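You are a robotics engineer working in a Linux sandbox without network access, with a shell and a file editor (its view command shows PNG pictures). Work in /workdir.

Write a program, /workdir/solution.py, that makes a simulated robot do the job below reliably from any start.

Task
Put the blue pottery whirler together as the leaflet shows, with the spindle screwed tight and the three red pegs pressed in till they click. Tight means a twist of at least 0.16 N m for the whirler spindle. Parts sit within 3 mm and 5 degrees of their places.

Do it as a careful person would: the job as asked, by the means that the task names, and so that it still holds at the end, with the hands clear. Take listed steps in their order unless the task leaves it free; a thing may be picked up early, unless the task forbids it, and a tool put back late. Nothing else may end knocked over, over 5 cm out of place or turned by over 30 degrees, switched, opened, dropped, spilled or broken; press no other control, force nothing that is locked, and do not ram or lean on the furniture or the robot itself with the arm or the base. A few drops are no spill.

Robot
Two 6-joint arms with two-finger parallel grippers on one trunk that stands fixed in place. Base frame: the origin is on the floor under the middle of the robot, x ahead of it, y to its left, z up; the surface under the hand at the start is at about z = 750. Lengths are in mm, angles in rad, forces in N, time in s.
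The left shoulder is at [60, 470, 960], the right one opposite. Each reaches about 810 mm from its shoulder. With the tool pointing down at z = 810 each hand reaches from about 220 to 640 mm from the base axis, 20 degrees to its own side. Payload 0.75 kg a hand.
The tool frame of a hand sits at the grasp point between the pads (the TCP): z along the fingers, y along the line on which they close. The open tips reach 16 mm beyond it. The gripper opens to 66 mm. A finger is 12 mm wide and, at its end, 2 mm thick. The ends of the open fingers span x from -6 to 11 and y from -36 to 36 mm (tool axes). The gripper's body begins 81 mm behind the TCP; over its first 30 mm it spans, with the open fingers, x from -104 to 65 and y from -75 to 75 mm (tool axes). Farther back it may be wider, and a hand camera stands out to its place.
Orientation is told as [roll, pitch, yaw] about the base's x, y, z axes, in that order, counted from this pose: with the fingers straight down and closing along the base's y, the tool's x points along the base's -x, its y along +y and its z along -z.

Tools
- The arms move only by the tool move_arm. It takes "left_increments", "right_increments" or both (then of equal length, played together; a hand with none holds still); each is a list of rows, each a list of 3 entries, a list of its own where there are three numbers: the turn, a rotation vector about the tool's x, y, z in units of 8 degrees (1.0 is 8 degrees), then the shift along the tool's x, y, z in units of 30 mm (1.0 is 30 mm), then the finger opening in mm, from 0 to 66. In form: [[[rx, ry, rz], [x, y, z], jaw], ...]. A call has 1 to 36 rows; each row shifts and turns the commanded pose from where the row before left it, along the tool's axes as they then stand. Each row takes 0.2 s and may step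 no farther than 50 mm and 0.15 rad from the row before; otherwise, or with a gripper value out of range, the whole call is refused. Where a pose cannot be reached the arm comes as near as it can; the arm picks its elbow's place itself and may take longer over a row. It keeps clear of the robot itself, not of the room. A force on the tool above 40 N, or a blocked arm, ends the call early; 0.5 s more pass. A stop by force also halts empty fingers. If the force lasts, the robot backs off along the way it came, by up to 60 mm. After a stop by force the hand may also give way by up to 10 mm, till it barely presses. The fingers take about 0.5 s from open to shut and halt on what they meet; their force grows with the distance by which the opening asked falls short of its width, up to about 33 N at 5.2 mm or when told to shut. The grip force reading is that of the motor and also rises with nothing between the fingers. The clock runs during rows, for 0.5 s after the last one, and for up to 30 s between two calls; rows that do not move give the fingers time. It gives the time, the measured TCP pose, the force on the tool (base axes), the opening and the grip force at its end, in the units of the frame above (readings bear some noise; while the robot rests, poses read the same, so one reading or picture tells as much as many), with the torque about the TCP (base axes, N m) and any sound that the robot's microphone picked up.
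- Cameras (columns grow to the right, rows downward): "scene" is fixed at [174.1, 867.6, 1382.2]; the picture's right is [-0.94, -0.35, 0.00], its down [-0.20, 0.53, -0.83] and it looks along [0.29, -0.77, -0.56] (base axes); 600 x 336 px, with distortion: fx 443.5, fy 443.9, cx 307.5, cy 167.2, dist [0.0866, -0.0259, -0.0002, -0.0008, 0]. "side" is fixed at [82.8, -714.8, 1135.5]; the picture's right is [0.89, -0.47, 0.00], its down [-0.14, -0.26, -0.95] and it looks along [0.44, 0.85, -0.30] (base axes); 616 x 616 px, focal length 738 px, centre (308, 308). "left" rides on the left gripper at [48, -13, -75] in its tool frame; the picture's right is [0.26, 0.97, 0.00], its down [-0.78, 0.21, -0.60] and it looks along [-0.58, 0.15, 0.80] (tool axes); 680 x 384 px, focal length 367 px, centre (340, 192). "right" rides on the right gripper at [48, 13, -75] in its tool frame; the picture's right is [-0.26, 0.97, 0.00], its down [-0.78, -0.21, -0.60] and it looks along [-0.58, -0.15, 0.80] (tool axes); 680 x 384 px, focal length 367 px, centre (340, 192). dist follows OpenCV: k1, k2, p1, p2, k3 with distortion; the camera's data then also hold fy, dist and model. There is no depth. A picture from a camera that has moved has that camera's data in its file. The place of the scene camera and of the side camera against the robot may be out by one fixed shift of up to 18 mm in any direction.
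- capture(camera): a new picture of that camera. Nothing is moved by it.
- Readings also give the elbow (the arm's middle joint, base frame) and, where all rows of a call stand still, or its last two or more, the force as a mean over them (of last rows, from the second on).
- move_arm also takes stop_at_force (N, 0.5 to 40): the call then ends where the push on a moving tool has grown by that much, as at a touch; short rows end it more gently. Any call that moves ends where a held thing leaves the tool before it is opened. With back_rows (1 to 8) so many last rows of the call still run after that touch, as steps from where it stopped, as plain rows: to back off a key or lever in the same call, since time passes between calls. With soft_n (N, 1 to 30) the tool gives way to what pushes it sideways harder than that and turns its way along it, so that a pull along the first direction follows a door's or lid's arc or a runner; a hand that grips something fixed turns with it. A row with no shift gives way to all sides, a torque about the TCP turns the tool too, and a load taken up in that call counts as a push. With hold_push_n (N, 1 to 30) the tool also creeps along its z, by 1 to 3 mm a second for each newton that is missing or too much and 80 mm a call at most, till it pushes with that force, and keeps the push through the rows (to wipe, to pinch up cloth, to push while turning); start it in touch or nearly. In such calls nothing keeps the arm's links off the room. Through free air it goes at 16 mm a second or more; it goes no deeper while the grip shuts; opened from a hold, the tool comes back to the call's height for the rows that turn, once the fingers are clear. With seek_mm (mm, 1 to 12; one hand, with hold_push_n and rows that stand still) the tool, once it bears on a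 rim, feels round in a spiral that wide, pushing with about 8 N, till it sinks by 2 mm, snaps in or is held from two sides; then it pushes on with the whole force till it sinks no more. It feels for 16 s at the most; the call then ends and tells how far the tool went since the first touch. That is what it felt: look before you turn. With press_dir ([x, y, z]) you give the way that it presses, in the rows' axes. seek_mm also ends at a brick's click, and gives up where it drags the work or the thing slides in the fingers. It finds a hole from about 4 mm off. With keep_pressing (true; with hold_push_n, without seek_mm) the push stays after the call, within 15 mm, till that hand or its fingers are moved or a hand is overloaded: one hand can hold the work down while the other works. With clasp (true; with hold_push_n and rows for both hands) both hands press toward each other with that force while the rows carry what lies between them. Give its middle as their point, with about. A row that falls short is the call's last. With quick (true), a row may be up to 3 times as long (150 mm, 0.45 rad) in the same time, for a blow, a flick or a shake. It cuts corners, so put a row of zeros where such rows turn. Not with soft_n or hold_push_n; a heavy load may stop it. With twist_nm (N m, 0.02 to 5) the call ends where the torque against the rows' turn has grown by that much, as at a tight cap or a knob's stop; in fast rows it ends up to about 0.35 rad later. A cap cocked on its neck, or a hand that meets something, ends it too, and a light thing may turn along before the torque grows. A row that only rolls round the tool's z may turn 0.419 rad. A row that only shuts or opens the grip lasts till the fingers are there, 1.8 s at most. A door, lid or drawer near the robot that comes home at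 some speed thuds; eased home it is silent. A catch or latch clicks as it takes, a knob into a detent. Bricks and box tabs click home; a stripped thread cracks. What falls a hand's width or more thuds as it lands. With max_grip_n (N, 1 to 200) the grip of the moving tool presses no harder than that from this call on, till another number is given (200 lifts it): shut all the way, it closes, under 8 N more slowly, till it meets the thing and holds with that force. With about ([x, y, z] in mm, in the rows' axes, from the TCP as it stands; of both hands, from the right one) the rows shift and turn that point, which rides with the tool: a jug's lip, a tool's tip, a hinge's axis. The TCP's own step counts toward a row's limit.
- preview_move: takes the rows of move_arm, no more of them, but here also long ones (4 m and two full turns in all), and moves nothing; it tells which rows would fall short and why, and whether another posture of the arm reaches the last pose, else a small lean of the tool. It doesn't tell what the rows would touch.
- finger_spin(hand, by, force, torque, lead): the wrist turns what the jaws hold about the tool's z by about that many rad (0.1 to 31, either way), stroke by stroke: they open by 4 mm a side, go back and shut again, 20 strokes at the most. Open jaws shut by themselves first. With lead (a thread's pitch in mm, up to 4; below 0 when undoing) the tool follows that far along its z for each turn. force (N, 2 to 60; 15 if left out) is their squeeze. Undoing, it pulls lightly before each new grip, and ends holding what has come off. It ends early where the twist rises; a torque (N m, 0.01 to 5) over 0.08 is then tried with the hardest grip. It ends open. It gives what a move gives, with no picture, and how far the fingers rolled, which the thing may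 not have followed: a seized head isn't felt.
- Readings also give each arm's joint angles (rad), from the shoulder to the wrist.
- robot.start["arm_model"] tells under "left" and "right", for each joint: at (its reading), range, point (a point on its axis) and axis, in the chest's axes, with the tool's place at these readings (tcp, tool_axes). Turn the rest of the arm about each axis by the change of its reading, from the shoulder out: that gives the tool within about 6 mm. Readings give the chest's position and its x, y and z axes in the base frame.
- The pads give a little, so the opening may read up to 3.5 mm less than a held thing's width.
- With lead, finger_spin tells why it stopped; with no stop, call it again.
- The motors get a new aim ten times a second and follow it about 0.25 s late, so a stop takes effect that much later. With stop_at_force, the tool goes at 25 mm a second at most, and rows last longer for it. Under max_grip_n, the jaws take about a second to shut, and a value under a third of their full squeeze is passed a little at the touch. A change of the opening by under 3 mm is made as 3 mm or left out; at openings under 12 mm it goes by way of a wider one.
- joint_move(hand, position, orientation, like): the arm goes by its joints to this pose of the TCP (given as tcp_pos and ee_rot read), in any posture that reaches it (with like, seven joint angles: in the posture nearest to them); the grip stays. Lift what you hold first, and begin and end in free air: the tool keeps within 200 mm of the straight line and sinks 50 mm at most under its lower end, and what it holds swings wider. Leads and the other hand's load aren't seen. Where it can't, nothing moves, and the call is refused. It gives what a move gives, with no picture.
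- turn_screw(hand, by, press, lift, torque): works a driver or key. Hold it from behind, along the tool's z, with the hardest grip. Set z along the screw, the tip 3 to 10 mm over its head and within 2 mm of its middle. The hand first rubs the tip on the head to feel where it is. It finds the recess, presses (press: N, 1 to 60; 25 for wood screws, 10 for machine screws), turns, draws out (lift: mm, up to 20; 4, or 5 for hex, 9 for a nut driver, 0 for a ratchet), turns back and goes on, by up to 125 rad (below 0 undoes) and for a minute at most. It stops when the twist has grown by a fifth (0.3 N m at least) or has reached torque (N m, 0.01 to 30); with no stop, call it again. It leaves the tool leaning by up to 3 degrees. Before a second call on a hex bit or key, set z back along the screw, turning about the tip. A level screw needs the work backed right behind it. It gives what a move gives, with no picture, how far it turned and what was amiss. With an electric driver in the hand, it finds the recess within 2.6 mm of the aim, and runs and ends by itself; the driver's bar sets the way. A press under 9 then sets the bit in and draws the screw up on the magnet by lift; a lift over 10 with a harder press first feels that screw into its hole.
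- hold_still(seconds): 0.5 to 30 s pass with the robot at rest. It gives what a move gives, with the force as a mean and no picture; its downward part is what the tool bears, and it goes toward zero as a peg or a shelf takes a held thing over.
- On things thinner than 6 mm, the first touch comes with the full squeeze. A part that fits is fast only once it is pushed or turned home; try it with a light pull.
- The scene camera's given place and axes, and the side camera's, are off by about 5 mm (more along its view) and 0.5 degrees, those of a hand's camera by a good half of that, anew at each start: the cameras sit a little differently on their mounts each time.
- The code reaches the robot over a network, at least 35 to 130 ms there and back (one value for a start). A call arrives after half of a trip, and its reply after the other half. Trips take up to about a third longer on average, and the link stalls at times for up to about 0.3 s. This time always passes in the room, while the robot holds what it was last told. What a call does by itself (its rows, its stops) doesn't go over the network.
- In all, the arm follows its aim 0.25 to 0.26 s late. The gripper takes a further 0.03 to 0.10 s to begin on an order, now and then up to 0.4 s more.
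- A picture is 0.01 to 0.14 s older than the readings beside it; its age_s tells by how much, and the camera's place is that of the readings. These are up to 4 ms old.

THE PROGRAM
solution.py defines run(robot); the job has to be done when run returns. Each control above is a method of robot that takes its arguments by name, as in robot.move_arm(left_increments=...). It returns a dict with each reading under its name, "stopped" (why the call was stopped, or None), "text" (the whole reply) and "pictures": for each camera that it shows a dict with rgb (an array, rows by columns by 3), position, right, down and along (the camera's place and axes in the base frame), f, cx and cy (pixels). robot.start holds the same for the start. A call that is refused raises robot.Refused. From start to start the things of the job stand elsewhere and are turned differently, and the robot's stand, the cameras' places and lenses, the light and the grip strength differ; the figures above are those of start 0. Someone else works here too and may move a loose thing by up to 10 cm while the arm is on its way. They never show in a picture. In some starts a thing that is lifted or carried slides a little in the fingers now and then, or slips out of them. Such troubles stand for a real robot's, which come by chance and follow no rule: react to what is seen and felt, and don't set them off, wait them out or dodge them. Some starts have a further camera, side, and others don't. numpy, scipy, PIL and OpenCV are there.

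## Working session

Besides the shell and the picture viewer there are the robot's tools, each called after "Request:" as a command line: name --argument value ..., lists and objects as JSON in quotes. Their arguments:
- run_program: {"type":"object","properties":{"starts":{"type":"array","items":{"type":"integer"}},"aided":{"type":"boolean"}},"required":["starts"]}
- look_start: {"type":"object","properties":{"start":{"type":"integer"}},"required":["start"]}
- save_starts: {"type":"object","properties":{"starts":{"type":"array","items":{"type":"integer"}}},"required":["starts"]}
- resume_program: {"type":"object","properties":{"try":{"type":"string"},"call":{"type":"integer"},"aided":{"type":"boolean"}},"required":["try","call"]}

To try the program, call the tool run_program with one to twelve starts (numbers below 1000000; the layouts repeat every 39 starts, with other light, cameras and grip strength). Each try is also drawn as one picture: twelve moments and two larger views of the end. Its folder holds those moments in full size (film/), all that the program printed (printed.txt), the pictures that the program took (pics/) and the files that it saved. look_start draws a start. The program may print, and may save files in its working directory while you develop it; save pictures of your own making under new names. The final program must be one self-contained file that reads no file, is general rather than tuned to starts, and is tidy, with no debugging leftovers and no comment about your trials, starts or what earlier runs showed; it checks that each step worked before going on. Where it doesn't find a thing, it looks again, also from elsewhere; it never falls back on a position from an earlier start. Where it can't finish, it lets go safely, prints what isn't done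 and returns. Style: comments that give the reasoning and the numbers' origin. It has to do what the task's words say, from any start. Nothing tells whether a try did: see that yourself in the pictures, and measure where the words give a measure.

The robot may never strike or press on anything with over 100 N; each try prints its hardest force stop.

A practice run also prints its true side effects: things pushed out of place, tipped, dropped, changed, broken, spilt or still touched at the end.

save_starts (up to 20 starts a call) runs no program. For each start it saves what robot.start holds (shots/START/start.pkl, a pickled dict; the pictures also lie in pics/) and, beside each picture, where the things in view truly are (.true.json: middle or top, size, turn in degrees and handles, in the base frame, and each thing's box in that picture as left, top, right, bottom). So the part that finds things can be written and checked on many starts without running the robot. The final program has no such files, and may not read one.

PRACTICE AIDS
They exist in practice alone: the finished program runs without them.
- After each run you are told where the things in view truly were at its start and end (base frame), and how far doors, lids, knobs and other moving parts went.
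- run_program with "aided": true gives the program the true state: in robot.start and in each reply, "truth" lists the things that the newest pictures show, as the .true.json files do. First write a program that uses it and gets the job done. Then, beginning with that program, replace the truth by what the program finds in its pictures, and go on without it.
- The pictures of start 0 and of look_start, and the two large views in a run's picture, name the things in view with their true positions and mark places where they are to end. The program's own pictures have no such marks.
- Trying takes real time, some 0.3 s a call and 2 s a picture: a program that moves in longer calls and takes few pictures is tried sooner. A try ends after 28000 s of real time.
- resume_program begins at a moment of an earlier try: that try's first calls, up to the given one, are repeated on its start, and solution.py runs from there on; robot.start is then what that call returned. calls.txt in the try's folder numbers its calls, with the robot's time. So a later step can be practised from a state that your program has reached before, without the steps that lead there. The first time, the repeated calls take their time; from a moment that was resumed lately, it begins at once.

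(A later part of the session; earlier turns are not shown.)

```bash
cd /workdir && cat src/p5*.py src/p6*.py
```

```text
# ---------------------------------------------------------------- arm control

# Measured on the joints: friction holds each one still until its aim is
# DEADBAND away, gravity draws it SAG off its aim, and each new aim lands JITTER
# off at random.
DEADBAND = np.array([5, 12.8, 6.5, 4, 2, 8]) / 1000
SAG = np.array([0, 12, -7, 0, 4, 0]) / 1000
JITTER = 0.003
STIFFNESS = np.array([150, 265, 215, 50, 95, 15]) * 1000.0  # N mm per rad: motor torque against lag.


class Arm(Chain):
    """Drives one arm along joint paths, making up for friction and sag."""

    def __init__(self, robot, name):
        super().__init__(name)
        self.robot, self.name = robot, name
        self.jaw, self.sag, self.deadband = OPEN, SAG, DEADBAND
        self.other, self.clicks = None, 0
        self.load = self.hold = None  # What the fingers hold (its pose in the tool's frame), and how.
        self.wood = np.array([0.42, 0.13])  # The table's tints in this camera, till they are measured.
        self.read(robot.start)
        self.aim = self.q.copy()

    def read(self, reply):
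        told = shift(reply[self.name + '_tcp_pos'])
        told[:3, :3] = Rotation.from_euler('xyz', reply[self.name + '_ee_rot']).as_matrix()
        self.q = self.untold(told @ FINGERS_DOWN)
        self.width = reply[self.name + '_width']
        self.force, self.twist = np.array(reply[self.name + '_contact_force']), reply[self.name + '_torque'][2]
        self.reply = reply

    def report(self, reply):
        """A resting arm creeps too, so each reply is read for both."""
        self.read(reply)
        self.other.read(reply)
        self.clicks += any(sound in str(reply.get('heard')) for sound in ('click', 'snap'))

    @property
    def pose(self):
        return self.tool(self.q)

    def rows(self, poses):
        """move_arm rows that lead through these commanded poses."""
        steps = between(np.eye(4), inv(poses[:-1]) @ poses[1:])
        return [[(step[3:] / (8 * DEG)).tolist(), (step[:3] / 30).tolist(), float(self.jaw)] for step in steps]

    def play(self, aims, **options):
        """Send joint aims as rows; tells whether all of them ran."""
        rows = self.rows(self.told(np.array([self.aim, *aims])))
        for first in range(0, len(rows), 36):
            self.report(self.robot.move_arm(**{self.name + '_increments': rows[first:first + 36]}, **options))
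            if self.reply['stopped']:
                self.aim = self.q.copy()  # A stop leaves the command where the arm is.
                return False
        self.aim = np.array(aims[-1])
        return True

    def paced(self, start, end, pace):
        """Aims from start to end, at most pace mm and pace / 330 rad apart."""
        fine = self.told(np.linspace(start, end, 20))
        steps = between(fine[:-1], fine[1:])
        effort = 19 * max(norm(steps[:, :3], axis=1).max(), 330 * norm(steps[:, 3:], axis=1).max()) / pace
        if effort < 3:
            return list(np.linspace(start, end, int(effort) + 2)[1:])
        speeds = np.r_[0.4, np.ones(int(effort)), 0.5, 0.2]  # Ease in and out, so nothing swings.
        return list(start + np.outer(np.cumsum(speeds) / speeds.sum(), end - start))

    def go(self, path, pace, free=True, bend=0.0):
        """Go through these postures (free: touching nothing)."""
        aims, here, aim = [], self.q, self.aim
        for goal in path:
            # A moving joint's aim leads by the deadband; a resting one's sits in its middle.
            way = np.sign(goal - here) * (np.abs(goal - here) > 0.001)
            lead = way * self.deadband - self.sag + bend
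            aims += self.paced(aim, goal + lead, pace)
            here, aim = goal, goal + lead
        before = self.q
        if not self.play(aims):
            raise Trouble(self.reply['stopped'])
        if free:
            # What a joint has fallen short by tells its sag and friction in this posture.
            short = np.clip(goal - self.q, -0.012, 0.012) * (way != 0)
            stuck = np.abs(self.q - before) < 0.001
            short = np.where(stuck, way * np.maximum(np.abs(short), 0.004), short)
            self.sag = np.clip(self.sag - 0.38 * short, -0.06, 0.06)
            self.deadband = np.clip(self.deadband + 0.15 * short * way, 0.6 * DEADBAND, 1.7 * DEADBAND)

    def levers(self, point):
        """For each joint, how a point of the tool shifts and turns per rad."""
        return between(self.pose @ shift(point), self.tool(self.q + 1e-4 * np.eye(6)) @ shift(point)) / 1e-4

    def arc(self, point):
        """How a point of the tool moves per mm of height when the shoulder alone moves."""
        way = self.levers(point)[1, :3]
        return way / way[2]

    def settle(self, goal, point=(0, 0, 0), within=0.7, tries=10, on_arc=False):
        """Inch on till a point of the tool is where goal has it (or on the shoulder's arc through there).

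        Each joint that is moved adds its jitter, so only those are moved that
        gain more than they risk. A degree of turn counts as half a millimetre.
        """
        scale, tip = np.diag([1, 1, 1] + [0.5 / DEG] * 3), shift(point)
        if on_arc:
            scale[2, :3] = np.r_[-self.arc(point)[:2], 0.35]
        for attempt in range(tries + 1):
            miss = between(self.pose @ tip, goal @ tip) @ scale
            if norm(miss) < within or attempt == tries:
                return miss
            levers, choices = (self.levers(point) @ scale).T, []
            for chosen in grid(*[(0, 1)] * 6)[1:]:
                steps = np.linalg.lstsq(levers * chosen, miss, rcond=0.02)[0]
                risk = (chosen * (JITTER * norm(levers, axis=0)) ** 2).sum()
                choices.append((norm(miss - levers @ steps) ** 2 + 0.4 * risk, steps))
            self.go([self.q + min(choices, key=lambda choice: choice[0])[1]], 15)

    def dip(self, point, depth):
        """Lower a point of the tool by the shoulder alone, whose jitter is nearly vertical."""
        self.go([self.q - np.eye(6)[1] * depth / self.levers(point)[1, 2]], 4, free=False)

    def grip(self, jaw, rows=3, **options):
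        """Set the fingers and give them time."""
        self.jaw = jaw
        return self.play([self.aim] * rows, **options)

    def bend(self, force, point):
        """How far beyond the joints their aims must lie for a point of the tool to push with this force."""
        return self.levers(point)[:, :3] @ force / STIFFNESS

    def roll(self, goal, step, **options):
        """Turn the wrist's last joint alone to this aim; tells whether it ran unstopped."""
        aims = np.tile(self.aim, (int(abs(goal - self.aim[5]) / step) + 1, 1))
        aims[:, 5] = np.linspace(self.aim[5], goal, len(aims) + 1)[1:]
        return self.play(aims, **options)


# ------------------------------------------- looking: calibration and search

def area(step, *heights):
    """Places all over the stretch that the hands can reach, on the table or this high over it."""
    return grid(np.arange(200, 760, step), np.arange(-400, 580, step), TABLE + np.array(heights or [0]))


def ray(pixel):
    """A pixel's direction in a hand camera's frame."""
    return unit(np.r_[np.array(pixel) - (340, 192), 367.4])


def resting(shape):
    """How well a part's pose is known from the top it rests on, before a fit."""
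    return doubt([10, 10, 1.5, 10, 10, 15] if shape in (PEG, SPINDLE) else [10, 10, 0.7, 0.5, 0.5, 15])


class Eyes:
    """Moves the hands about to look: calibrates the arms and finds the parts."""

    def __init__(self, robot):
        self.robot, self.room = robot, Room(unknown=HEAD_TOP + 10, wall=540.0)
        self.left, self.right = self.arms = Arm(robot, 'left'), Arm(robot, 'right')
        self.left.other, self.right.other = self.right, self.left
        self.views = [View(robot.start['pictures'][arm.name], arm) for arm in self.arms]
        self.optics = self.views[0]  # Both cameras are built alike, so any view tells what another would show.
        self.foot = None
        self.chance = np.random.default_rng(0)

    def travel(self, arm, goal):
        """Take the arm to a posture; the other one waits out of the way."""
        for mover, target in ((arm.other, PARKED), (arm, goal)):
            if np.abs(mover.q - target).max() > (0.06 if mover is not arm else 0.001):
                route = self.room.route(mover, target)
                if route is None:
                    raise Trouble(f'no free way for the {mover.name} hand')
                mover.go(*route)

    def look(self, arm):
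        view = View(self.robot.capture(camera=arm.name)['pictures'][arm.name], arm)
        self.views = self.views[-30:] + [view]
        return view

    def stands(self, arm, target, distances, steepest=90, flattest=40, count=1500):
        """Random postures in which the target shows between the open fingertips."""
        pick = self.chance.uniform
        aim = ray((340, 125))
        cameras = (shift(target) @ turn(Z, pick(-np.pi, np.pi, count))
                   @ turn(Y, (90 - pick(flattest, steepest, count)) * DEG) @ shift(np.outer(pick(*distances, count), Z))
                   @ turn(Z, pick(-np.pi, np.pi, count)) @ FINGERS_DOWN @ turn(np.cross(aim, Z)))
        q = arm.solve(cameras @ inv(arm.lens()))
        return q[arm.leeway(q) > 0.03]

    def go_to_best(self, arm, postures, costs, margin=20.0):
        """Go to the cheapest of the postures that is clear and can be got to; an empty hand opens there."""
        order = np.argsort(costs)[:400]
        for first in range(0, len(order), 40):
            batch = postures[order[first:first + 40]]
            for goal in batch[self.room.clearance(arm, batch, OPEN, arm.load) > margin][:4]:
                if self.room.route(arm, goal) is not None:
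                    self.travel(arm, goal)
                    if arm.jaw != OPEN and not arm.load:
                        arm.grip(OPEN)
                    return True
        return False

    # The fingertips give each camera's place on its hand, and the foot, seen from
    # several sides, gives the joints' zeros: in truth it stays where it is.

    def see_fingers(self, arm, view):
        """The middle of the open fingertips in the camera's frame."""
        view.free[:] = 1
        guess = best_poses([view], OpenFingers, view.tool[None], grid(*[spread(12, 2)] * 3), 1.5, 1)[0][1]
        fit = Fit(OpenFingers, guess, [view], doubt([5, 5, 5, 0.3, 0.3, 0.3]), 2)
        if fit.match < 0.5:
            return None
        arm.error[6:9] += (spot(view.tool) - spot(fit.pose)) @ view.tool[:3, :3]
        return carry(inv(view.camera) @ fit.pose, FINGERTIP * Z[None])[0]

    def see_foot(self, view):
        """The foot's fit in a view whose place may still be centimetres off, or None."""
        loose = doubt([30, 30, 30, 5, 5, 0.1])
        fits = [Fit(FOOT, pose, [view], loose, 6)
                for height in (-20, -7, 7, 20) for _, pose in scan([view], [view.free], FOOT, area(6, height), 6)[:1]]
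        fits = [fit for fit in fits if fit.match > 0.4 and fit.tint > 0.45 and fit.visible > 0.45]
        if not fits:
            return None
        # The dome's outline fits nearly as well at other tilts, so those are tried too.
        best = max(fits, key=lambda fit: fit.match * fit.visible ** 0.3)
        fits = [Fit(FOOT, nudge(best.pose, np.r_[0, 0, 0, tilt]), [view], loose, 4) for tilt in circle(3 * DEG, 0, 4)]
        best = max(fits + [best], key=lambda fit: fit.match)
        return best if best.match > 0.68 else None

    def adjust(self, tips, sightings):
        """Least squares for both arms' errors and the foot's place; gives the covariance and each sighting's misfit."""
        size = len(ERROR_SIZES)
        scales = np.r_[ERROR_SIZES, ERROR_SIZES, 100, 100]
        owners, q, seen, weights = (np.array(column) for column in zip(*sightings))

        def misfits(state):
            values, rows, feet = state * scales, [state[:-2]], seen.copy()
            for arm, error in zip(self.arms, (values[:size], values[size:-2])):
                if tips[arm] is not None:
                    rows.append((carry(arm.lens(error), tips[arm][None])[0] - FINGERTIP * Z) / 0.35)
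                if arm in owners:
                    feet[owners == arm] = arm.camera(q[owners == arm], error) @ seen[owners == arm]
            off = np.c_[spot(feet) - np.r_[values[-2:], TABLE], -feet[:, 1, 2], feet[:, 0, 2]]
            return np.concatenate(rows + [(weights @ off[..., None]).ravel()])

        state = np.r_[self.left.error, self.right.error, self.foot.middle[:2]] / scales
        for _ in range(5):
            misfit = misfits(state)
            slopes = np.array([misfits(state + 1e-4 * step) - misfit for step in np.eye(len(state))]).T / 1e-4
            trust = 1 / (1 + (misfit / 4) ** 2)  # A poor sighting must not drag the rest along.
            covariance = inv(slopes.T @ (slopes * trust[:, None]) + 1e-6 * np.eye(len(state)))
            state -= covariance @ slopes.T @ (trust * misfit)
        values = state * scales
        self.left.error, self.right.error = values[:size], values[size:-2]
        self.foot.pose = shift(np.r_[values[-2:], TABLE])
        return covariance * np.outer(scales, scales), norm(misfit[-5 * len(q):].reshape(-1, 5), axis=1)

    def telling_stands(self, arm, covariance):
        """Postures to see the foot from, and how little each would tell about this arm."""
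        size = len(ERROR_SIZES)
        own = np.r_[np.arange(size) + (size if arm is self.right else 0), -2, -1]
        q = self.stands(arm, self.foot.middle, (215, 400), flattest=28, count=5000)[:500]
        seen = inv(arm.camera(q)) @ self.foot.pose
        slopes = [between(self.foot.pose, arm.camera(q, arm.error + 1e-3 * step) @ seen) / 1e-3 / step.sum()
                  for step in np.diag(ERROR_SIZES)]
        slopes = np.stack(slopes + [np.tile(-axis, (len(q), 1)) for axis in np.eye(6)[:2]], 2)
        noise = np.outer(norm(spot(seen), axis=1) / 250, [0.4, 0.4, 0.6, 0.3 * DEG, 0.3 * DEG])
        slopes = slopes[:, :5] / noise[..., None]
        gain = np.linalg.slogdet(np.eye(5) + slopes @ covariance[np.ix_(own, own)] @ slopes.transpose(0, 2, 1))[1]
        return q, 0.15 * np.abs(q - arm.q).max(1) - gain

    def calibrate(self):
        self.learn_wood()
        tips = {arm: self.see_fingers(arm, view) for arm, view in zip(self.arms, self.views)}
        for _ in range(3):
            self.learn_wood()
            self.find_foot()
            if self.sight_foot(tips):
                return self.learn_wood()
            # Sightings that keep disagreeing mean that the foot was moved meanwhile.
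            self.views = [self.look(arm) for arm in self.arms]
            for arm in self.arms:
                arm.error = np.r_[np.zeros(6), arm.error[6:9], np.zeros(9)]
        raise Trouble('the arms could not be calibrated on the foot')

    def sight_foot(self, tips, wanted=8):
        """Gather sightings till each arm has enough that agree; tells whether it has."""
        sightings, covariance = [], np.diag(np.r_[ERROR_SIZES, ERROR_SIZES, 30, 30] ** 2)
        for _ in range(3 * wanted + 2):
            counts = {arm: sum(sighting[0] is arm for sighting in sightings) for arm in self.arms}
            arm = self.right if counts[self.right] < wanted else self.left
            if counts[arm] >= wanted:
                return True
            # At first the hand may be 30 mm from where it seems to be.
            if not self.go_to_best(arm, *self.telling_stands(arm, covariance), margin=45 if counts[arm] < 2 else 22):
                break
            view = self.look(arm)
            fit = self.see_foot(view)
            if fit:
                sightings.append((arm, view.q, inv(view.camera) @ fit.pose, self.weights(fit, view)))
                covariance, misfits = self.adjust(tips, sightings)
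                TRACE('calib', arm, fit, misfits.max())
                if counts[arm] >= 4 and misfits.max() > 7:  # Five errors of size 1 make about 2.2.
                    del sightings[misfits.argmax()]
                    covariance, _ = self.adjust(tips, sightings)
        return False

    @staticmethod
    def weights(fit, view):
        """What turns a sighting's errors in place and tilt into independent ones of size 1."""
        # Edges are good to about half a pixel; the joints' readings to 0.15 mm and 0.05 degrees.
        covariance = inv(fit.knowledge / 0.5 ** 2 + doubt([30, 30, 30, 5, 5, 0.1]))[:5, :5]
        sight = spot(fit.pose) - view.eye
        covariance[:3, :3] += (0.15 ** 2 + (0.05 * DEG * norm(sight)) ** 2) * np.eye(3) + np.outer(sight, sight) / 1e6
        covariance[3:, 3:] += (0.15 * DEG) ** 2 * np.eye(2)
        return inv(np.linalg.cholesky(covariance))

    def learn_wood(self):
        """Bring the views up to date, and take the table's colour in each camera from them."""
        for view in self.views:
            view.place()
        for arm in self.arms:
            tints = np.hstack([view.wood() for view in self.views if view.arm is arm])
            if tints.shape[1] > 50:
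                arm.wood = np.median(tints, 1)

    def find_foot(self):
        """The foot roughly, from the newest pictures or else from further ones."""
        self.room.things, self.room.wall = [], 540.0
        views = self.views
        for _ in range(14):
            fits = [fit for fit in map(self.see_foot, views) if fit]
            if fits:
                place = spot(max(fits, key=lambda fit: fit.match * fit.visible).pose)
                self.foot = Thing(FOOT, shift(np.r_[place[:2], TABLE]))
                # The leaflet cannot stand nearer than the foot's far rim.
                self.room.things, self.room.wall = [self.foot], place[0] + 80
                return
            views = [self.explore(self.views, area(10), area(10).mean(0))]
        raise Trouble('the foot is nowhere to be seen')

    def explore(self, views, wanted, centre):
        """Take the picture that shows most of those wanted places which the views have not, first near centre."""
        def shown(camera, mask):
            # A place counts only if a part on it would show whole, from near and steep enough.
            local = carry(inv(camera), wanted + 10 * Z)
            inland = cv2.distanceTransform(np.pad(mask[1:-1, 1:-1], 1), cv2.DIST_L2, 3)
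            room = self.optics.look_up(inland, self.optics.pixels(local)) * local[..., 2] / self.optics.focal
            distance = norm(local, axis=-1)
            return np.clip(room / 30, 0, 1) * (distance < 500) * (spot(camera)[..., 2:] - TABLE > 0.6 * distance)

        large = [thing for thing in self.room.things if thing.shape in (FOOT, HEAD, LEAFLET)]
        need = np.exp(-(apart(wanted, centre) / 280) ** 2) * (Room(large).distance(wanted + 20 * Z, table=False) > 0)
        for view in views:
            need *= 1 - 0.7 * shown(view.camera, view.beside(large))
        options = []
        for arm in self.arms:
            targets = wanted[self.chance.choice(len(wanted), 2000, p=(need + 1e-9) / (need + 1e-9).sum())]
            q = self.stands(arm, targets, (300, 440), flattest=45, count=2000)[:150]
            if len(q):
                gain = shown(arm.camera(q), self.optics.between_fingers(arm)) @ need
                # A hand that holds something is better left at rest.
                options.append((-gain / (1 + 0.05 * np.abs(q - arm.q).max(1) + 2 * bool(arm.load)), q, arm))
        for costs, q, arm in sorted(options, key=lambda option: option[0].min()):
            if self.go_to_best(arm, q, costs):
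                return self.look(arm)
        raise Trouble('no place to look from')

    def find_leaflet(self):
        places = grid(self.foot.middle[0] + np.arange(80, 340, 8), np.arange(-250, 450, 12), [TABLE])
        poses = turn(Z, SHEET.headings) @ LEANING
        for _ in range(4):
            guess = best_poses(self.views, SHEET, poses, places, 7, 1)[0][1]
            fit = Fit(SHEET, guess, self.views, doubt([20, 20, 1, 0.5, 0.5, 5]), 10)
            TRACE('leaflet', fit)
            if fit.match > 0.4 and fit.tint > 0.45:
                self.room.things.append(Thing(LEAFLET, fit.pose))
                return
            self.explore([], places[places[:, 0] < self.foot.middle[0] + 230][::5], self.foot.middle)
        raise Trouble('the leaflet is nowhere to be seen')

    def search(self, shape, views, places, count):
        """Up to count new parts of this shape that two or more of the views agree on."""
        known = [thing for thing in self.room.things if thing.shape is not BOARD]
        flat = places[:, 2].max() == TABLE or shape is HEAD
        masks = [view.beside(known if flat else []) for view in views]
        step, levels, found = STEPS[shape], np.unique(places[:, 2]), []
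        for score, guess in scan(views, masks, RIM if shape is HEAD else shape, places, step)[:3 + 2 * count]:
            if len(found) == count or score < 0.45:
                break
            body = carry(guess, shape.skin)
            best = showing_best(views, masks, body, 3)
            if len(best) < 2 or any(other.distance(spot(guess)[None]) < 4 for other in found):
                continue
            # The search is done again, finer, in the views that show just this place.
            headings = shape.headings
            if shape in (PEG, SPINDLE):
                headings = np.arctan2(guess[1, 2], guess[0, 2]) + grid([0, np.pi], spread(10, 5) * DEG).sum(1)
            place = np.r_[spot(guess)[:2], levels[np.abs(levels - body[:, 2].min()).argmin()]]
            score, guess = best_poses(best, shape, shape.poses(headings), place + grid(*[spread(3 * step, 2)] * 2, [0]), 1.8, 1)[0]
            fit = Fit(shape, guess, best, resting(shape))
            # The cameras' places are a little off; a part that nearly rests on its top does rest on it.
            off = between(guess, fit.pose)
            rests = abs(off[2]) < 3.2 and abs(lean(fit.pose) - lean(guess)) < 4 * DEG
            thing = Thing(shape, nudge(guess, off * [1, 1, 0, 0, 0, 1]) if rests else fit.pose)
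            alone = all(other.distance(carry(thing.pose, shape.skin)).min() > -4 and norm(other.middle - thing.middle) > 14
                        for other in known + found)
            # Someone may have moved it meanwhile, so the newest picture of the place must agree.
            latest = Fit(shape, fit.pose, [max(showing_best(views, masks, body, 8), key=views.index)], resting(shape))
            TRACE('search', score, fit, len(best), rests, alone, latest)
            if fit.match > 0.42 and score + fit.match > 1.12 and fit.tint > 0.5 and alone and latest.match + latest.tint > 0.8:
                found.append(thing)
        return found

    def find_board(self, ring, views):
        """The board's pose, from a ring that sits on one of its posts; or None."""
        poses = (turn(Z, BOARD.headings)[:, None] @ shift(-POSTS)).reshape(-1, 4, 4)
        place = np.r_[spot(ring.pose)[:2], TABLE + POST_TOP]
        views = showing_best(views, [view.free for view in views], place + circle(60, 0, 12), 4)
        scores = np.mean([view.rate(BOARD, poses, place[None], 3)[:, 0] for view in views], 0)
        fits = [Fit(BOARD, shift(place) @ poses[k], views, resting(BOARD), 4) for k in np.argsort(-scores)[:5]]
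        fit = max(fits, key=lambda fit: fit.match)
        TRACE('board', scores.max(), fit)
        return fit.pose if fit.match > 0.35 else None

    def survey(self):
        """Look about till every part is found."""
        room = self.room
        if not room.of(LEAFLET):
            self.find_leaflet()
        for attempt in range(9):
            if attempt % 3 == 2:  # Older pictures are at odds with newer ones if something was moved.
                self.views = self.views[-5:]
            for _ in range(3):
                self.explore(self.views, area(12), self.foot.middle)
            for shape, count in PARTS.items():
                heights = [0] if shape not in THICKNESS else [POST_TOP] if attempt < 2 else RING_LEVELS
                if len(room.of(shape)) < count:
                    room.things += self.search(shape, self.views, area(STEPS[shape], *heights), count - len(room.of(shape)))
            for ring in filter(on_post, room.things):
                pose = None if room.of(BOARD) else self.find_board(ring, self.views)
                room.things += [] if pose is None else [Thing(BOARD, pose)]
            if room.of(BOARD) and all(len(room.of(shape)) == count for shape, count in PARTS.items()):
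                room.unknown = 25.0
                return
        raise Lost('not all parts could be found')

    def look_for(self, shape, heights, near, tall=HEAD_TOP):
        """Look about, round near and then farther, till one more part of this shape is found."""
        views, unknown = [], self.room.unknown
        self.room.unknown = tall + 10
        try:
            for reach in (125, 125, 125, 220, 400, 900, 900):
                wanted, places = area(12), area(STEPS[shape], *heights)
                for _ in range(2 if reach < 300 else 4):
                    views.append(self.explore(views, wanted[apart(wanted, near) < reach], near))
                # A part lies on the table, on the board or its posts, or on something that is known.
                borne = (places[:, 2] < TABLE + POST_TOP + 1) if shape in THICKNESS else (places[:, 2] == heights[0] + TABLE)
                borne |= self.room.distance(places, table=False) < 8
                found = self.search(shape, views, places[borne & (apart(places, near) < reach)], 1)
                if found:
                    return found[0].pose, views
        finally:
            self.room.unknown = unknown
        raise Lost(f'the {shape.name} is nowhere to be seen')


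def on_post(thing):
    return thing.shape in THICKNESS and abs(spot(thing.pose)[2] - TABLE - POST_TOP) < 3.5 and lean(thing.pose) < 5 * DEG


PARTS = {HEAD: 1, PEG: 3, WASHER: 2, BALL_RING: 1, SPINDLE: 1}
STEPS = {FOOT: 6, HEAD: 5, SPINDLE: 4, PEG: 3, WASHER: 3, BALL_RING: 3}  # The search's grid for each part.
RING_LEVELS = [0, BOARD_TOP, POST_TOP]
```

```bash
cd /workdir && cat src/p7*.py src/p8*.py
```

```text
# ------------------------------------------------------------ planning grips

class Hold:
    """One way to pinch a part, given in the part's frame; it may be spun about the part's axis.

    The pinched point is at height on that axis, and the tool is tilted about the
    line of the pinch. thickness lies between the pads, each finger stays gap off
    it on the way there, and the tips reach depth beyond it. Where room is short,
    the hand comes in off centre (slide) or across (skew), and the closing fingers
    bring the part round.
    """

    def __init__(self, thickness, gap, depth, height, tilt, slide=0.0, skew=0.0, cost=0.0, lengthwise=False):
        self.thickness, self.pad = thickness, np.array([PAD_X, 0, FINGERTIP - depth])
        self.jaw = thickness + 2 * gap + 0.4 * abs(skew)
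        self.cost = cost + 0.25 * abs(slide) + 0.05 * abs(skew)
        pinch = turn(X, np.pi / 2 * lengthwise) @ FINGERS_DOWN @ turn(Y, tilt * DEG) @ shift(-self.pad)
        self.tool = shift(height * Z) @ pinch
        self.entry = shift(height * Z) @ turn(X, skew * DEG) @ shift(slide * Y) @ pinch

    def suits(self, shape):
        """Whether the fingers miss the rest of the part, on the way in and when shut."""
        way = self.entry @ shift(np.outer([0, -8, -16, -24], Z))
        fingers = [carry(way[:, None], both_fingers(FINGER, self.jaw)), carry(self.tool, both_fingers(FINGER, self.thickness + 4))]
        return min(shape.distance(points).min() for points in fingers) > 0.9


def both_ways(*sizes):
    return np.unique(np.r_[sizes, np.negative(sizes)])


def pin_holds(thickness, gap, depth, heights, cost=0.0):
    """Spindle and pegs lie flat and end upright, so a tool tilted by about 45 degrees to their
    axis is equally far from the vertical at both ends of the way. Larger tilts serve to
    lay them down elsewhere."""
    plain = grid(heights, both_ways(42, 46, 50, 55, 60, 66, 78, 90, 104, 118, 132), [0], [0])
    tilts = both_ways(46, 60, 75, 90, 105, 120, 134)
    awkward = np.r_[grid(heights, tilts, both_ways(gap - 2), [0]), grid(heights[:1], tilts, [0], both_ways(18, 36))]
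    return [Hold(thickness, gap, depth, *way, cost + 0.02 * abs(way[0] - heights[0])) for way in np.r_[plain, awkward]]


def ring_holds(height):
    """On its post a ring is pinched deep; on the table there is room for the very tips only."""
    return [Hold(38, 7, depth, height, tilt, cost=cost) for depth, cost in ((height + 0.5, 0), (1.7, 1))
            for tilt in both_ways(0, 8, 16, 24, 32, 40, 46)]


HOLDS = {
    SPINDLE: pin_holds(16, 8, 4.5, [4, 14, 24]) + pin_holds(34.6, 6, 5, [-20], 1.0),
    PEG: pin_holds(16, 7, 3.2, [5, 11]) + [Hold(42, 6, 3.5, 0, tilt, cost=0.5, lengthwise=True) for tilt in (0, 180)],
    WASHER: ring_holds(3.5),
    BALL_RING: ring_holds(4.0),
    # The spokes leave room for 8 mm of fingertip beside the hub.
    HEAD: [Hold(42, 6, 7.5, HEAD_TOP, tilt) for tilt in both_ways(0, 4, 8)],
    FOOT: [Hold(48, 8, 4, 37, tilt) for tilt in both_ways(0, 10, 20, 30, 40, 50)],
}
HOLDS = {shape: [hold for hold in holds if hold.suits(shape)] for shape, holds in HOLDS.items()}
LAST_LOOK = shift([14, 0, -70])  # From here, in the frame of a grip, the part shows whole.
DETOUR = 2.5  # The cost of laying a part down and taking it anew, on the scale of effort.


def effort(arm, tools, jaws, things, askew=0.4):
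    """How awkward tool poses are (inf: impossible), with the ways back along the tool and straight up."""
    costs = np.full(tools.shape[:-2], np.inf)
    # Fingers that close askew to the table would scrape it with one tip.
    chosen = (tools[..., 2, 2] < -0.3) & (np.abs(tools[..., 2, 1]) < askew)
    tools, jaws = tools[chosen], np.broadcast_to(jaws, chosen.shape)[chosen]
    if len(tools):
        q = arm.solve(np.array([tools, tools @ shift(-20 * Z), shift(55 * Z) @ tools, tools @ LAST_LOOK]))
        leeway, room = arm.leeway(q).min(0), Room(things)
        least = np.where((leeway > 0) & (np.abs(q - q[0]).max((0, 2)) < 0.7), 7.0, 0.0)
        for postures, opening, reserve in zip(q, (jaws, jaws, jaws, np.full(len(jaws), OPEN)), (0, 0, 3, 3)):
            good = least > 0.6
            if good.any():
                least[good] = np.minimum(least[good], room.clearance(arm, postures[good], opening[good]) - reserve)
        cost = (0.12 * (7 - least) + 3 * np.maximum(0.25 - leeway, 0) + 3 * np.abs(tools[:, 2, 1])
                + 0.15 * np.abs(q[0, :, 3]) + 1.3 * (np.pi - lean(tools)) ** 2)
        costs[chosen] = np.where(least > 0.6, cost, np.inf)
    return costs


def best_spins(arm, shape, poses, grips, jaws, things, askew=0.4):
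    """For each pose of a part and each grip: the least effort, and the spin about its axis that gives it."""
    spins = turn(Z, around(6 if shape is HEAD else 72))
    costs = effort(arm, poses[:, None, None] @ spins @ np.array(grips)[:, None], np.array(jaws)[:, None], things, askew)
    return costs.min(2), spins[costs.argmin(2)]


def free_places(arms, things, shape, count=20):
    """Poses in which a part could lie free on the table or the board, first those that both hands reach best."""
    room, poses = Room(things), shape.poses(around(12) if shape in (PEG, SPINDLE) else [0.0])[::len(shape.rests)]
    # The table is a rectangle that begins 390 or more in front of the leaflet, so what lies
    # between the things on it is table too.
    sides = np.concatenate([carry(thing.pose, thing.shape.skin)[:, 1] for thing in things])
    places = grid(room.of(LEAFLET)[0].pose[0, 3] + np.arange(shape.radius - 385, -70, 14),
                  np.arange(sides.min() + shape.radius, sides.max() - shape.radius, 14), [TABLE])
    for board in room.of(BOARD) if shape is not HEAD else []:
        places = np.r_[places, carry(board.pose, grid(spread(120 - shape.radius, 20), [59 - shape.radius], [BOARD_TOP]))]
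    poses = shift(places)[:, None] @ poses
    # The room round each pose is taken at the height of the part's top, clear of what it lies on.
    outlines = carry(poses, shape.skin[::4])
    outlines[..., 2] = np.maximum(outlines[..., 2], places[:, 2, None, None] + 14)
    gaps = room.distance(outlines, table=False).min(2) * (room.distance(places + 110 * Z, table=False) > 20)[:, None]
    reach = np.max([apart(places, spot(arm.shoulder)) for arm in arms], 0)
    chosen = []
    for k in np.argsort(reach - 5 * np.minimum(gaps, 30).mean(1)):
        if len(chosen) < count and gaps[k].max() > 12 and (apart(places[k], places[chosen]) > 45).all():
            chosen.append(k)
    return poses[chosen][gaps[chosen] > 12]


def plan(arms, thing, places, now, later):
    """How to get a part to one of places: arm, hold, its spin, and where to lay the part down first (or None).

    now are the things round it at present, later those when its turn comes.
    """
    def costs(arm, poses, holds, things, grip='tool', askew=0.4):
        grips, jaws = zip(*[(getattr(hold, grip), hold.jaw) for hold in holds])
        return best_spins(arm, thing.shape, poses, grips, jaws, things, askew)

    holds, options = np.array(HOLDS[thing.shape]), []
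    own = np.array([hold.cost for hold in holds])
    plain = np.array([np.array_equal(hold.tool, hold.entry) for hold in holds])
    # Holds that differ only in how the hand comes in are alike at the place.
    _, first, alike = np.unique([hold.tool.round(3) for hold in holds], True, True, axis=0)
    alike = alike.ravel()
    puts = {arm: costs(arm, places, holds[first], later)[0].min(0)[alike] + own for arm in arms}
    for arm in arms:
        usable = np.flatnonzero(np.isfinite(puts[arm]))
        if len(usable):
            (take,), (spins,) = costs(arm, thing.pose[None], holds[usable], later, 'entry')
            k = (take + puts[arm][usable]).argmin()
            options.append((take[k] + puts[arm][usable[k]], arm, holds[usable[k]], spins[k], None))
    if not any(option[0] < 2 + DETOUR for option in options):
        rests = free_places(arms, set(now + later), thing.shape)
        onward = np.full(len(rests), 12.0)  # Even without a way on from there, another place is a gain.
        for arm in arms if len(rests) else []:
            few = np.argsort(puts[arm] + 9 * ~plain)[:6]
            onward = np.minimum(onward, (costs(arm, rests, holds[few], later, askew=0.01)[0] + puts[arm][few]).min(1))
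        onward += spot(rests)[:, 2] > TABLE + BOARD_TOP + 4  # From the board a part may roll off.
        for arm in arms if len(rests) else []:
            (take,), (spins,) = costs(arm, thing.pose[None], holds, now, 'entry')
            order = np.argsort(take + own)[:np.isfinite(take).sum()]
            few = order[np.sort(np.unique(alike[order], return_index=True)[1])[:12]]
            if not len(few):
                continue
            totals = (take + own)[few] + costs(arm, rests, holds[few], now, askew=0.01)[0] + onward[:, None] + DETOUR
            where, k = np.unravel_index(totals.argmin(), totals.shape)
            options.append((totals.min(), arm, holds[few[k]], spins[few[k]], rests[where]))
    total, *best = min(options, key=lambda option: option[0], default=[np.inf])
    TRACE('plan', thing, total, *best)
    if np.isinf(total):
        raise Trouble(f'no way to take the {thing.shape.name}')
    return best


# ------------------------------------------------------ taking and laying down

class Hands(Eyes):
    """Takes parts up, lowers them onto things and lets them go."""

    def line(self, arm, goal, pace=20.0, **options):
        """Move the tool straight to a pose."""
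        start = arm.pose
        step = between(start, goal)
        shares = np.linspace(0, 1, 2 + int(norm(step[:3]) / 28))[1:]
        arm.go(arm.solve(nudge(start, np.outer(shares, step))), pace, **options)

    def besides(self, thing):
        return [other for other in self.room.things if other is not thing]

    @staticmethod
    def refit(thing, view, reach=8.0, turns=(0.0,), prior=None):
        """Fit a standing or lying part to a new view, near where it was."""
        poses = nudge(thing.pose, np.outer(turns, np.eye(6)[5]))
        offsets = grid(spread(reach, 1.3), spread(reach, 1.3), [0])
        guess = best_poses([view], thing.shape, poses, offsets, 1.2, 1)[0][1]
        return Fit(thing.shape, guess, [view], resting(thing.shape) if prior is None else prior, 2)

    def grasp(self, arm, thing, hold, spin):
        """Look at a part from close by and grip it."""
        arm.jaw = OPEN
        self.travel(arm, arm.solve(thing.pose @ spin @ hold.entry @ LAST_LOOK))
        turns = spread(12, 6) * DEG if thing.shape in (PEG, SPINDLE, HEAD) else [0.0]
        fit = self.refit(thing, self.look(arm), turns=turns)
        TRACE('before', thing, fit)
        if fit.match < 0.5 or fit.tint < 0.45:
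            raise Missing(thing)
        thing.pose = fit.pose if thing.shape is HEAD else aligned(fit.pose, thing.pose)
        goal = thing.pose @ spin @ hold.entry
        arm.jaw = hold.jaw
        self.line(arm, goal @ shift(-18 * Z))
        miss = arm.settle(goal @ shift(-14 * Z), hold.pad, 1.3)
        TRACE('near', miss[:3])
        self.line(arm, goal @ shift(-1 * Z), 8)
        miss = arm.settle(goal, hold.pad, 1.3, tries=3)
        TRACE('at', miss[:3], arm.force)
        arm.grip(0, 4)
        TRACE('gripped', arm.width, between(arm.pose, goal)[:3], arm.force)
        self.room.things.remove(thing)
        # Where the hand has missed its aim, the part lies off it the other way, except between the pads.
        off = spot(inv(arm.pose) @ goal) * [1, 0, 1]
        arm.load, arm.hold, arm.bare_sag = Thing(thing.shape, shift(off) @ inv(spin @ hold.tool)), hold, arm.sag
        arm.load.part = thing
        if not self.holds(arm):
            self.let_go(arm, thing.pose)
            raise Trouble(f'the fingers missed the {thing.shape.name}')

    def take(self, arm, thing, hold, spin):
        self.grasp(arm, thing, hold, spin)
        self.line(arm, shift(55 * Z) @ arm.pose)
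        TRACE('lifted', arm.width, arm.force, arm.sag * 1000)
        self.check_grip(arm)

    @staticmethod
    def holds(arm):
        # The pads give by up to 3.5, and a hexagon may turn from its corners onto its flats.
        return -7 < arm.width - arm.hold.thickness < 3.5

    def check_grip(self, arm):
        if not self.holds(arm):
            raise Trouble(f'the {arm.load.shape.name} has slipped')

    @staticmethod
    def see_load(arm, view):
        """Fit the held part to a view. The pads fix it sideways; between them it may have slid or swung."""
        load, pad = arm.load, arm.hold.pad
        poses = view.tool @ shift(pad) @ turn(Y, spread(16, 4) * DEG) @ shift(-pad) @ load.pose
        offsets = grid(spread(7, 1), [0], spread(6, 1.5)) @ view.tool[:3, :3].T
        guess = best_poses([view], load.shape, poses, offsets, 0.8, 1)[0][1]
        fit = Fit(load.shape, guess, [view], doubt([3, 0.5, 3, 1, 6, 1], view.tool), 1.5)
        TRACE('load', load, inv(view.tool) @ fit.pose, fit)
        if fit.match < 0.45:
            raise Trouble(f'the {load.shape.name} does not lie in the fingers as it should')
        load.pose = view.load.pose = inv(view.tool) @ fit.pose

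    def best_put(self, arm, places):
        """The one of places that the load is best put at, spun as suits the hand."""
        costs, spins = best_spins(arm, arm.load.shape, places, [inv(arm.load.pose)], [arm.hold.jaw], self.room.things)
        if np.isinf(costs.min(initial=np.inf)):
            raise Trouble(f'no way to put the {arm.load.shape.name} down')
        return places[costs.argmin()] @ spins[costs.argmin(), 0]

    def hover(self, arm, place, point, height, within):
        """Bring a point of the load to this height on the shoulder's arc that leads to where place has it."""
        point = carry(arm.load.pose, np.array([point]))[0]
        miss = arm.settle(shift(height * arm.arc(point)) @ place @ inv(arm.load.pose), point, within, on_arc=True)
        TRACE('hover', height, miss)

    def lower(self, arm, place, low, step=4.0, point=None):
        """Step the load down till it is at low over its place or sinks no more; gives its height.

        With a point of the load, it goes along the shoulder's arc, else straight.
        """
        def height():
            return spot(arm.pose @ arm.load.pose)[2] - spot(place)[2]

        stalls = 0
        while height() > low and stalls < 3:
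            before = height()
            # A stalled step is repeated a little longer, which pushes a few newtons harder.
            aim = max(before - step, low - 2) - 1.5 * stalls
            if point is None:
                self.line(arm, shift(aim * Z) @ place @ inv(arm.load.pose), 10, free=False)
            else:
                arm.dip(carry(arm.load.pose, np.array([point]))[0], before - aim)
            stalls = stalls + 1 if height() > before - 0.7 else 0
            TRACE('lower' if point is None else 'dip', spot(arm.pose @ arm.load.pose) - spot(place), arm.force, arm.width, arm)
        return height()

    def let_go(self, arm, pose):
        """Open the fingers, note the part at pose, and back off along the tool."""
        thing, tool = arm.load.part, arm.pose
        arm.grip(arm.hold.jaw, 4)
        thing.pose, arm.load, arm.sag = pose, None, arm.bare_sag
        self.room.things.append(thing)
        TRACE('released', between(tool, arm.pose)[:3])
        self.line(arm, tool @ shift(-24 * Z), 12)
        arm.jaw = OPEN
        self.line(arm, tool @ LAST_LOOK)

    def lay_down(self, arm, rests):
        """Lay the load on the table, in the handiest of these poses."""
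        try:
            rest = self.best_put(arm, rests)
        except Trouble:  # The fingertips reach below the part, so it has to fall the last bit.
            rest = self.best_put(arm, shift(7 * Z) @ rests)
        self.travel(arm, arm.solve(shift(50 * Z) @ rest @ inv(arm.load.pose)))
        self.line(arm, shift(14 * Z) @ rest @ inv(arm.load.pose))
        self.lower(arm, rest, 0.0, 7)
        off = spot(arm.pose @ arm.load.pose) - spot(rest)
        self.let_go(arm, shift(np.r_[off[:2], spot(rests[0] - rest)[2]]) @ rest)

    def empty(self, arm):
        """Lay down whatever the hand still holds; how that sits in the fingers is no longer sure."""
        if arm.load:
            self.lay_down(arm, shift(2 * Z) @ free_places(self.arms, self.room.things, arm.load.shape))

    def back_off(self, arm):
        """After trouble, draw a hand back into the open; gives the part that has slipped out of it, if any."""
        arm.grip(arm.jaw, 2)
        gone = None
        if arm.load and (arm.width < 3 or arm.load.shape is FOOT):
            gone, held = arm.load.part, arm.pose @ arm.load.pose
            gone.pose = shift(spot(held) - spot(gone.pose)) @ gone.pose
            arm.load, arm.sag = None, arm.bare_sag
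        if not arm.load and arm.jaw == 0:
            arm.grip(min(arm.width + 14, OPEN))
        for _ in range(2):
            if self.room.clearance(arm, arm.q[None], arm.width, arm.load)[0] < 14:
                # A load may be on the shaft or in a hole; empty fingers leave the way they came.
                goal = shift(40 * Z) @ arm.pose if arm.load else arm.pose @ shift(-35 * Z)
                if arm.leeway(arm.solve(goal)) > -0.1:
                    self.line(arm, goal, 12)
        return gone
```

```bash
cd /workdir && sed -n 1,290p src/p9*.py
```

```text
# -------------------------------------------------------------------- the job

# Heights over the table in the finished whirler: each part rests on the one below.
SPINDLE_SEAT = FOOT_TOP - HEX_BOTTOM
SPINDLE_START = SPINDLE_SEAT + 7  # Where the thread begins to take.
SHAFT_TOP = SPINDLE_SEAT + SPINDLE_TOP
HEAD_SEAT = SPINDLE_SEAT + HEX_TOP + 2 * THICKNESS[WASHER] + THICKNESS[BALL_RING]


class Job(Hands):
    """The steps of the leaflet."""

    def __init__(self, robot):
        super().__init__(robot)
        self.stack = []  # The parts that are on the foot.
        self.head = None  # The head, once it is among them.
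        self.astray = []  # Parts that have to be found again.
        self.clicks = 0  # The clicks heard before the present peg's turn.
        self.undone = ['spindle screwed tight', 'first washer', 'ball ring', 'second washer', 'head',
                       'first peg', 'second peg', 'third peg']

    def seat(self, height):
        return shift(spot(self.foot.pose) + height * Z)

    def look_at_whirler(self, arm, near=None):
        """Look at the whirler past whatever the hand holds, from a posture near this one if one is given."""
        for _ in range(3):
            mark = self.head or self.foot
            if near is None:
                q = self.stands(arm, mark.middle + 25 * Z, (170, 260), 60, 25, 3000)
            else:
                q = near + self.chance.normal(size=(3000, 6)) * 75 / LEVERS
                q = q[arm.leeway(q) > 0.02]
            optics, cameras = self.optics, arm.camera(q)
            pixels = optics.pixels(carry(inv(cameras), carry(mark.pose, mark.shape.skin[::2])))
            shown = optics.look_up(optics.between_fingers(arm, arm.width if arm.load else OPEN, arm.load), pixels).mean(1)
            sight = spot(cameras) - mark.middle
            costs = (-4 * shown + norm(sight, axis=1) / 150 + np.abs(unit(sight)[:, 2] - 0.75) * 2
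                     + np.abs((q - (arm.q if near is None else near)) * LEVERS).max(1) / 250)
            if not self.go_to_best(arm, q, costs):
                raise Trouble('no place to see the whirler from')
            view = self.look(arm)
            if self.see_whirler(view):
                return view
            self.find_whirler()
        raise Trouble('the whirler does not show clearly')

    def see_whirler(self, view):
        """Bring the places of the foot and all that is on it up to date, if the view shows it."""
        if self.head:
            fit = self.refit(self.head, view.past([]), 6, spread(60, 3) * DEG, doubt([10, 10, 1.5, 1, 1, 15]))
        else:
            level = Thing(FOOT, shift(np.r_[self.foot.middle[:2], TABLE]))
            fit = self.refit(level, view.past(self.stack), 6)
        TRACE('whirler', self.head or self.foot, fit)
        seen = fit.match > 0.5 and fit.tint > 0.45 and fit.visible > 0.25
        if seen:
            self.move_whirler(fit.pose)
            # The head looks the same after a third of a turn, but for the pegs that are in.
            pegs = np.reshape([part.middle for part in self.stack if part.shape is PEG], (-1, 3))
            poses = fit.pose @ turn(Z, around(3))
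            red = view.look_up(view.colour('red'), view.project(carry(poses @ inv(fit.pose), pegs)), 0.3).sum(1)
            if red.max() > red[0] + 0.8:
                self.move_whirler(poses[red.argmax()])
        return seen

    def move_whirler(self, pose):
        """Note that the whirler's widest part has this pose."""
        mark = self.head or self.foot
        step = between(mark.pose, pose) * [1, 1, 1, 0, 0, mark is self.head]
        change = nudge(mark.pose, step) @ inv(mark.pose)
        for thing in [self.foot] + self.stack:
            thing.pose = (change if thing.shape in (HEAD, PEG) else shift(step[:3])) @ thing.pose

    def find_whirler(self):
        mark, things = self.head or self.foot, self.room.things
        self.room.things = [thing for thing in things if thing not in [self.foot] + self.stack]
        try:
            tall = max(carry(thing.pose, thing.shape.skin)[:, 2].max() for thing in [self.foot] + self.stack) - TABLE
            self.move_whirler(self.look_for(mark.shape, [HEAD_SEAT if self.head else 0], mark.middle, tall)[0])
        finally:
            self.room.things = things if self.foot in things else things + [self.foot]

    def fetch(self, thing, places):
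        """Take a part in a grip that suits one of places, laying it down first if need be; gives the arm."""
        for _ in range(4):
            arm, hold, spin, rest = plan(self.arms, thing, places, self.besides(thing), self.besides(thing))
            self.take(arm, thing, hold, spin)
            if rest is None:
                return arm
            self.lay_down(arm, rest[None])
        raise Trouble(f'no good grip on the {thing.shape.name}')

    def insert(self, arm, places, entry, point):
        """Start the load into or onto the whirler, which its point meets entry above one of places.

        Gives that place, and how far the load has gone in.
        """
        for _ in range(3):
            place = self.best_put(arm, places())
            view = self.look_at_whirler(arm, arm.solve(shift((entry + 40) * Z) @ place @ inv(arm.load.pose)))
            self.check_grip(arm)
            self.see_load(arm, view)
            place = self.best_put(arm, places())
            self.travel(arm, arm.solve(shift((entry + 22) * Z) @ place @ inv(arm.load.pose)))
            self.hover(arm, shift(entry * Z) @ place, point, 10, 2.0)
            # One picture of both from here leaves out what the calibration has missed.
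            view = self.look(arm)
            self.check_grip(arm)
            self.see_load(arm, view)
            mark = self.head or self.foot
            group = Group([mark] + [thing for thing in [self.foot] + self.stack if thing is not mark])
            fit = Fit(group, mark.pose, [view.past([])], doubt([1, 1, 0.7, 0.2, 0.2, 2 if self.head else 0.01]), 1.5)
            TRACE('group', between(mark.pose, fit.pose) * [1, 1, 1, 57, 57, 57], fit.match, fit.visible)
            if fit.match > 0.4:
                place = fit.pose @ inv(mark.pose) @ place
            place = aligned(shift(spot(place)), arm.pose @ arm.load.pose)
            self.hover(arm, shift(entry * Z) @ place, point, 3, 0.6)
            depth = entry - self.lower(arm, place, entry - 4.5, 3.5, point)
            TRACE('inserted', entry, depth)
            if depth > (1 if arm.load.shape is SPINDLE else 2.5):
                return place, depth
            self.line(arm, shift(25 * Z) @ arm.pose, 12)
        raise Trouble(f'the {arm.load.shape.name} does not go into its place')

    def height_on_shaft(self, part, height, view):
        """How far over its seat at this height a view shows a ring or the head on the shaft, or None."""
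        tilts = turn(np.r_[[0 * Z], circle(10 * DEG, 0, 6), circle(21 * DEG, 0, 10)]) if part.shape in THICKNESS else turn(Z, part.shape.headings)
        rises = grid([0], [0], np.arange(-1, SHAFT_TOP - height + 2))
        fits = [Fit(part.shape, guess, [view], doubt([1.5, 1.5, 2, 4, 4, 10]), 2)
                for _, guess in best_poses([view], part.shape, self.seat(height) @ tilts, rises, 1, 2)]
        fit = max(fits, key=lambda fit: fit.match)
        TRACE('on shaft', height, fit)
        rise = spot(fit.pose)[2] - spot(self.seat(height))[2]
        if fit.match < 0.5 or fit.tint < 0.45 or rise < -3.5:
            return None
        part.pose = fit.pose
        return rise

    def comb_down(self, part, height):
        """Push a ring or the head that hangs on the shaft down to its seat, with a finger on each side."""
        arm, top = self.left, height + part.shape.high[2]
        arm.jaw = 23
        # If it hangs askew, one finger has to meet its high side.
        across = np.arctan2(part.pose[1, 2], part.pose[0, 2]) + np.array([-0.5, 0.5]) * np.pi
        tools = self.seat(top + FINGERTIP) @ turn(Z, across) @ FINGERS_DOWN @ shift(-PAD_X * X)
        goal = tools[np.abs(arm.solve(tools)[:, 5]).argmin()]
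        rise = max(SHAFT_TOP, part.middle[2] - TABLE + part.shape.high[2]) - top + 10
        self.travel(arm, arm.solve(shift((rise + 25) * Z) @ goal))
        arm.settle(shift(rise * Z) @ goal, within=1.2)
        for left in np.arange(rise, -6, -6):
            self.line(arm, shift(left * Z) @ goal, 10, free=False)
        self.line(arm, shift((rise + 25) * Z) @ goal)

    def seated(self, part, height):
        """Look whether a ring or the head is on the shaft, and if so see that it is all the way down."""
        for attempt in range(4):
            others = self.besides(part)
            self.room.things = others + [Thing(part.shape, self.seat(SHAFT_TOP))]
            try:
                q = self.stands(self.left, spot(self.seat(height + 20)), (150, 210) if part.shape in THICKNESS else (220, 280), 55, 25, 3000)
                if not self.go_to_best(self.left, q, np.abs((q - self.left.q) * LEVERS).max(1)):
                    raise Trouble('no place to see the whirler from')
            finally:
                self.room.things = others
            rise = self.height_on_shaft(part, height, self.look(self.left))
            if rise is not None and rise < 2.5:
                return True
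            if rise is not None:
                self.room.things.append(part)
                self.comb_down(part, height)
            elif attempt:
                return False
        raise Lost(f'the {part.shape.name} is jammed on the shaft')

    def slip_on(self, part, height):
        """Slide a ring or the head down the shaft to this height."""
        def places():
            return self.seat(height)[None] @ turn(Z, around(18)[:3] if part.shape is HEAD else [0.0])

        if part not in self.stack:
            arm = self.fetch(part, places())
            entry = SHAFT_TOP - height
            place, depth = self.insert(arm, places, entry, (0, 0, 0))
            # A ring that has swung in the pads would only be wedged tighter by more pushing.
            left = entry - depth if depth < 4.5 else self.lower(arm, place, entry - 9)
            if left < entry - 8:
                left = self.lower(arm, place, 2, 12)
            TRACE('left', left)
            self.let_go(arm, shift(left * Z) @ place)
            rise = self.height_on_shaft(part, height, self.look(arm))
            if (left > 3 or rise is None or rise > 2.5) and not self.seated(part, height):
                raise Missing(part)
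            self.note_on_whirler(part, height)

    def note_on_whirler(self, part, height):
        part.pose = aligned(self.seat(height), part.pose)
        self.room.things = self.besides(part) + [part]
        self.stack.append(part)
        if part.shape is HEAD:
            self.head = part

    def mount_place(self):
        """Where the foot must stand for the left hand to work on it from straight above."""
        here, shoulder = spot(self.foot.pose), spot(self.left.shoulder)
        # With its wrist 400 over the table, the arm reaches 556 from the shoulder.
        if apart(here, shoulder) < 556:
            return here
        places = here + grid(spread(200, 8), spread(200, 8), [0])
        places = places[(np.abs(apart(places, shoulder) - 525) < 15) & (places[:, 0] > self.room.of(LEAFLET)[0].pose[0, 3] - 330)]
        ways = np.linspace(here, places, 12)[2:]
        # Small parts can be taken out of the way; the others must be passed by.
        large = Room([thing for thing in self.room.things if thing.shape in (BOARD, HEAD)])
        small = Room(self.room.of(PEG) + self.room.of(SPINDLE) + self.room.of(LEAFLET))
        tight = [np.maximum(need - room.distance(ways + height * Z, table=False), 0).max(0)
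                 for room, height, need in ((large, 12, 85), (large, 33, 85), (small, 8, 85))]
        return places[(apart(places, here) + 20 * tight[0] + 20 * tight[1] + 0.5 * tight[2]).argmin()]

    def relay(self, part, places, later):
        """Move a part, if need be, to where it can be fetched for one of places when these things stand round it."""
        for _ in range(3):
            arm, hold, spin, rest = plan(self.arms, part, places, self.besides(part), later)
            if rest is None:
                return
            self.take(arm, part, hold, spin)
            self.lay_down(arm, rest[None])

    def clear_way(self, place):
        """Move the spindle and the pegs out of the foot's way to place."""
        feet = [Thing(FOOT, pose) for pose in shift(np.linspace(spot(self.foot.pose), place, 5)[1:])]
        for part in self.room.of(PEG) + self.room.of(SPINDLE):
            if Room(feet).distance(carry(part.pose, part.shape.skin), table=False).min() < 8:
                places = place + (BOSSES + (HEAD_SEAT - PEG_SHOULDER) * Z if part.shape is PEG else [SPINDLE_START * Z])
                self.relay(part, shift(places), [thing for thing in self.besides(part) if thing is not self.foot] + feet)

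    def ready_pegs(self):
        """The head on the whirler will bar the way to pegs behind it, so those are moved first."""
        head = Thing(HEAD, self.seat(HEAD_SEAT))
        for peg in self.room.of(PEG):
            later = [thing for thing in self.besides(peg) if thing.shape is not HEAD] + [head]
            self.relay(peg, head.pose @ shift(BOSSES - PEG_SHOULDER * Z), later)

    def drag_foot(self, place):
        """The foot is too heavy to lift, but it slides when pulled by its boss with about 20 N."""
        arm, holds = self.left, HOLDS[FOOT]
        poses = shift(np.linspace(spot(self.foot.pose), place, 3))
        tools = poses[:, None, None] @ turn(Z, around(72)) @ np.array([hold.tool for hold in holds])[:, None]
        costs = effort(arm, tools, holds[0].jaw, self.besides(self.foot), 0.01).sum(0)
        how, spin = np.unravel_index(costs.argmin(), costs.shape)
        TRACE('drag', place, costs.min(), holds[how])
        if np.isinf(costs.min()):
            raise Trouble('no way to pull the foot within reach')
        self.grasp(arm, self.foot, holds[how], turn(Z, around(72)[spin]))
        goal = shift(place - spot(self.foot.pose)) @ arm.pose
        for _ in range(30):
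            way = between(arm.pose, goal)
            if norm(way[:2]) < 8:
                break
            pull = arm.bend(15 * unit(way[:3] * [1, 1, 0]), arm.hold.pad)
            self.line(arm, nudge(goal, -way * [1, 1, 0, 0, 0, 0] * max(1 - 20 / norm(way[:2]), 0)), 6, free=False, bend=pull)
            TRACE('pull', between(arm.pose, goal)[:3], arm.force, arm.width)
            self.check_grip(arm)
        self.line(arm, arm.pose, 6, free=False)
        self.let_go(arm, shift(np.r_[spot(arm.pose @ arm.load.pose)[:2], TABLE]))
        self.look_at_whirler(arm)

    def make_ready(self):
        for _ in range(4):
            place = self.mount_place()
            if apart(place, self.foot.middle) < 1:
                return
            self.clear_way(place)
            self.drag_foot(place)
        raise Trouble('the foot does not come within reach')

    def stand_spindle(self, spindle):
        """Set the spindle's thread into the foot's hole, where it stands by itself."""
        def places():
            return self.seat(SPINDLE_START)[None]

        arm = self.fetch(spindle, places())
        self.let_go(arm, self.insert(arm, places, FOOT_TOP - SPINDLE_TIP - SPINDLE_START, SPINDLE_TIP * Z)[0])
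        self.stack.append(spindle)

    def see_spindle(self, spindle, view):
        """Fit the spindle's height and the turn of its hexagon; gives how far it is from home."""
        poses = self.seat(SPINDLE_SEAT) @ turn(Z, around(60)[:10])
        guess = best_poses([view], SPINDLE, poses, grid(spread(2, 1), spread(2, 1), np.arange(-1, 9.5)), 1, 1)[0][1]
        fit = Fit(SPINDLE, guess, [view], doubt([0.5, 0.5, 3, 2, 2, 10]), 1.5)
        TRACE('spindle', fit)
```

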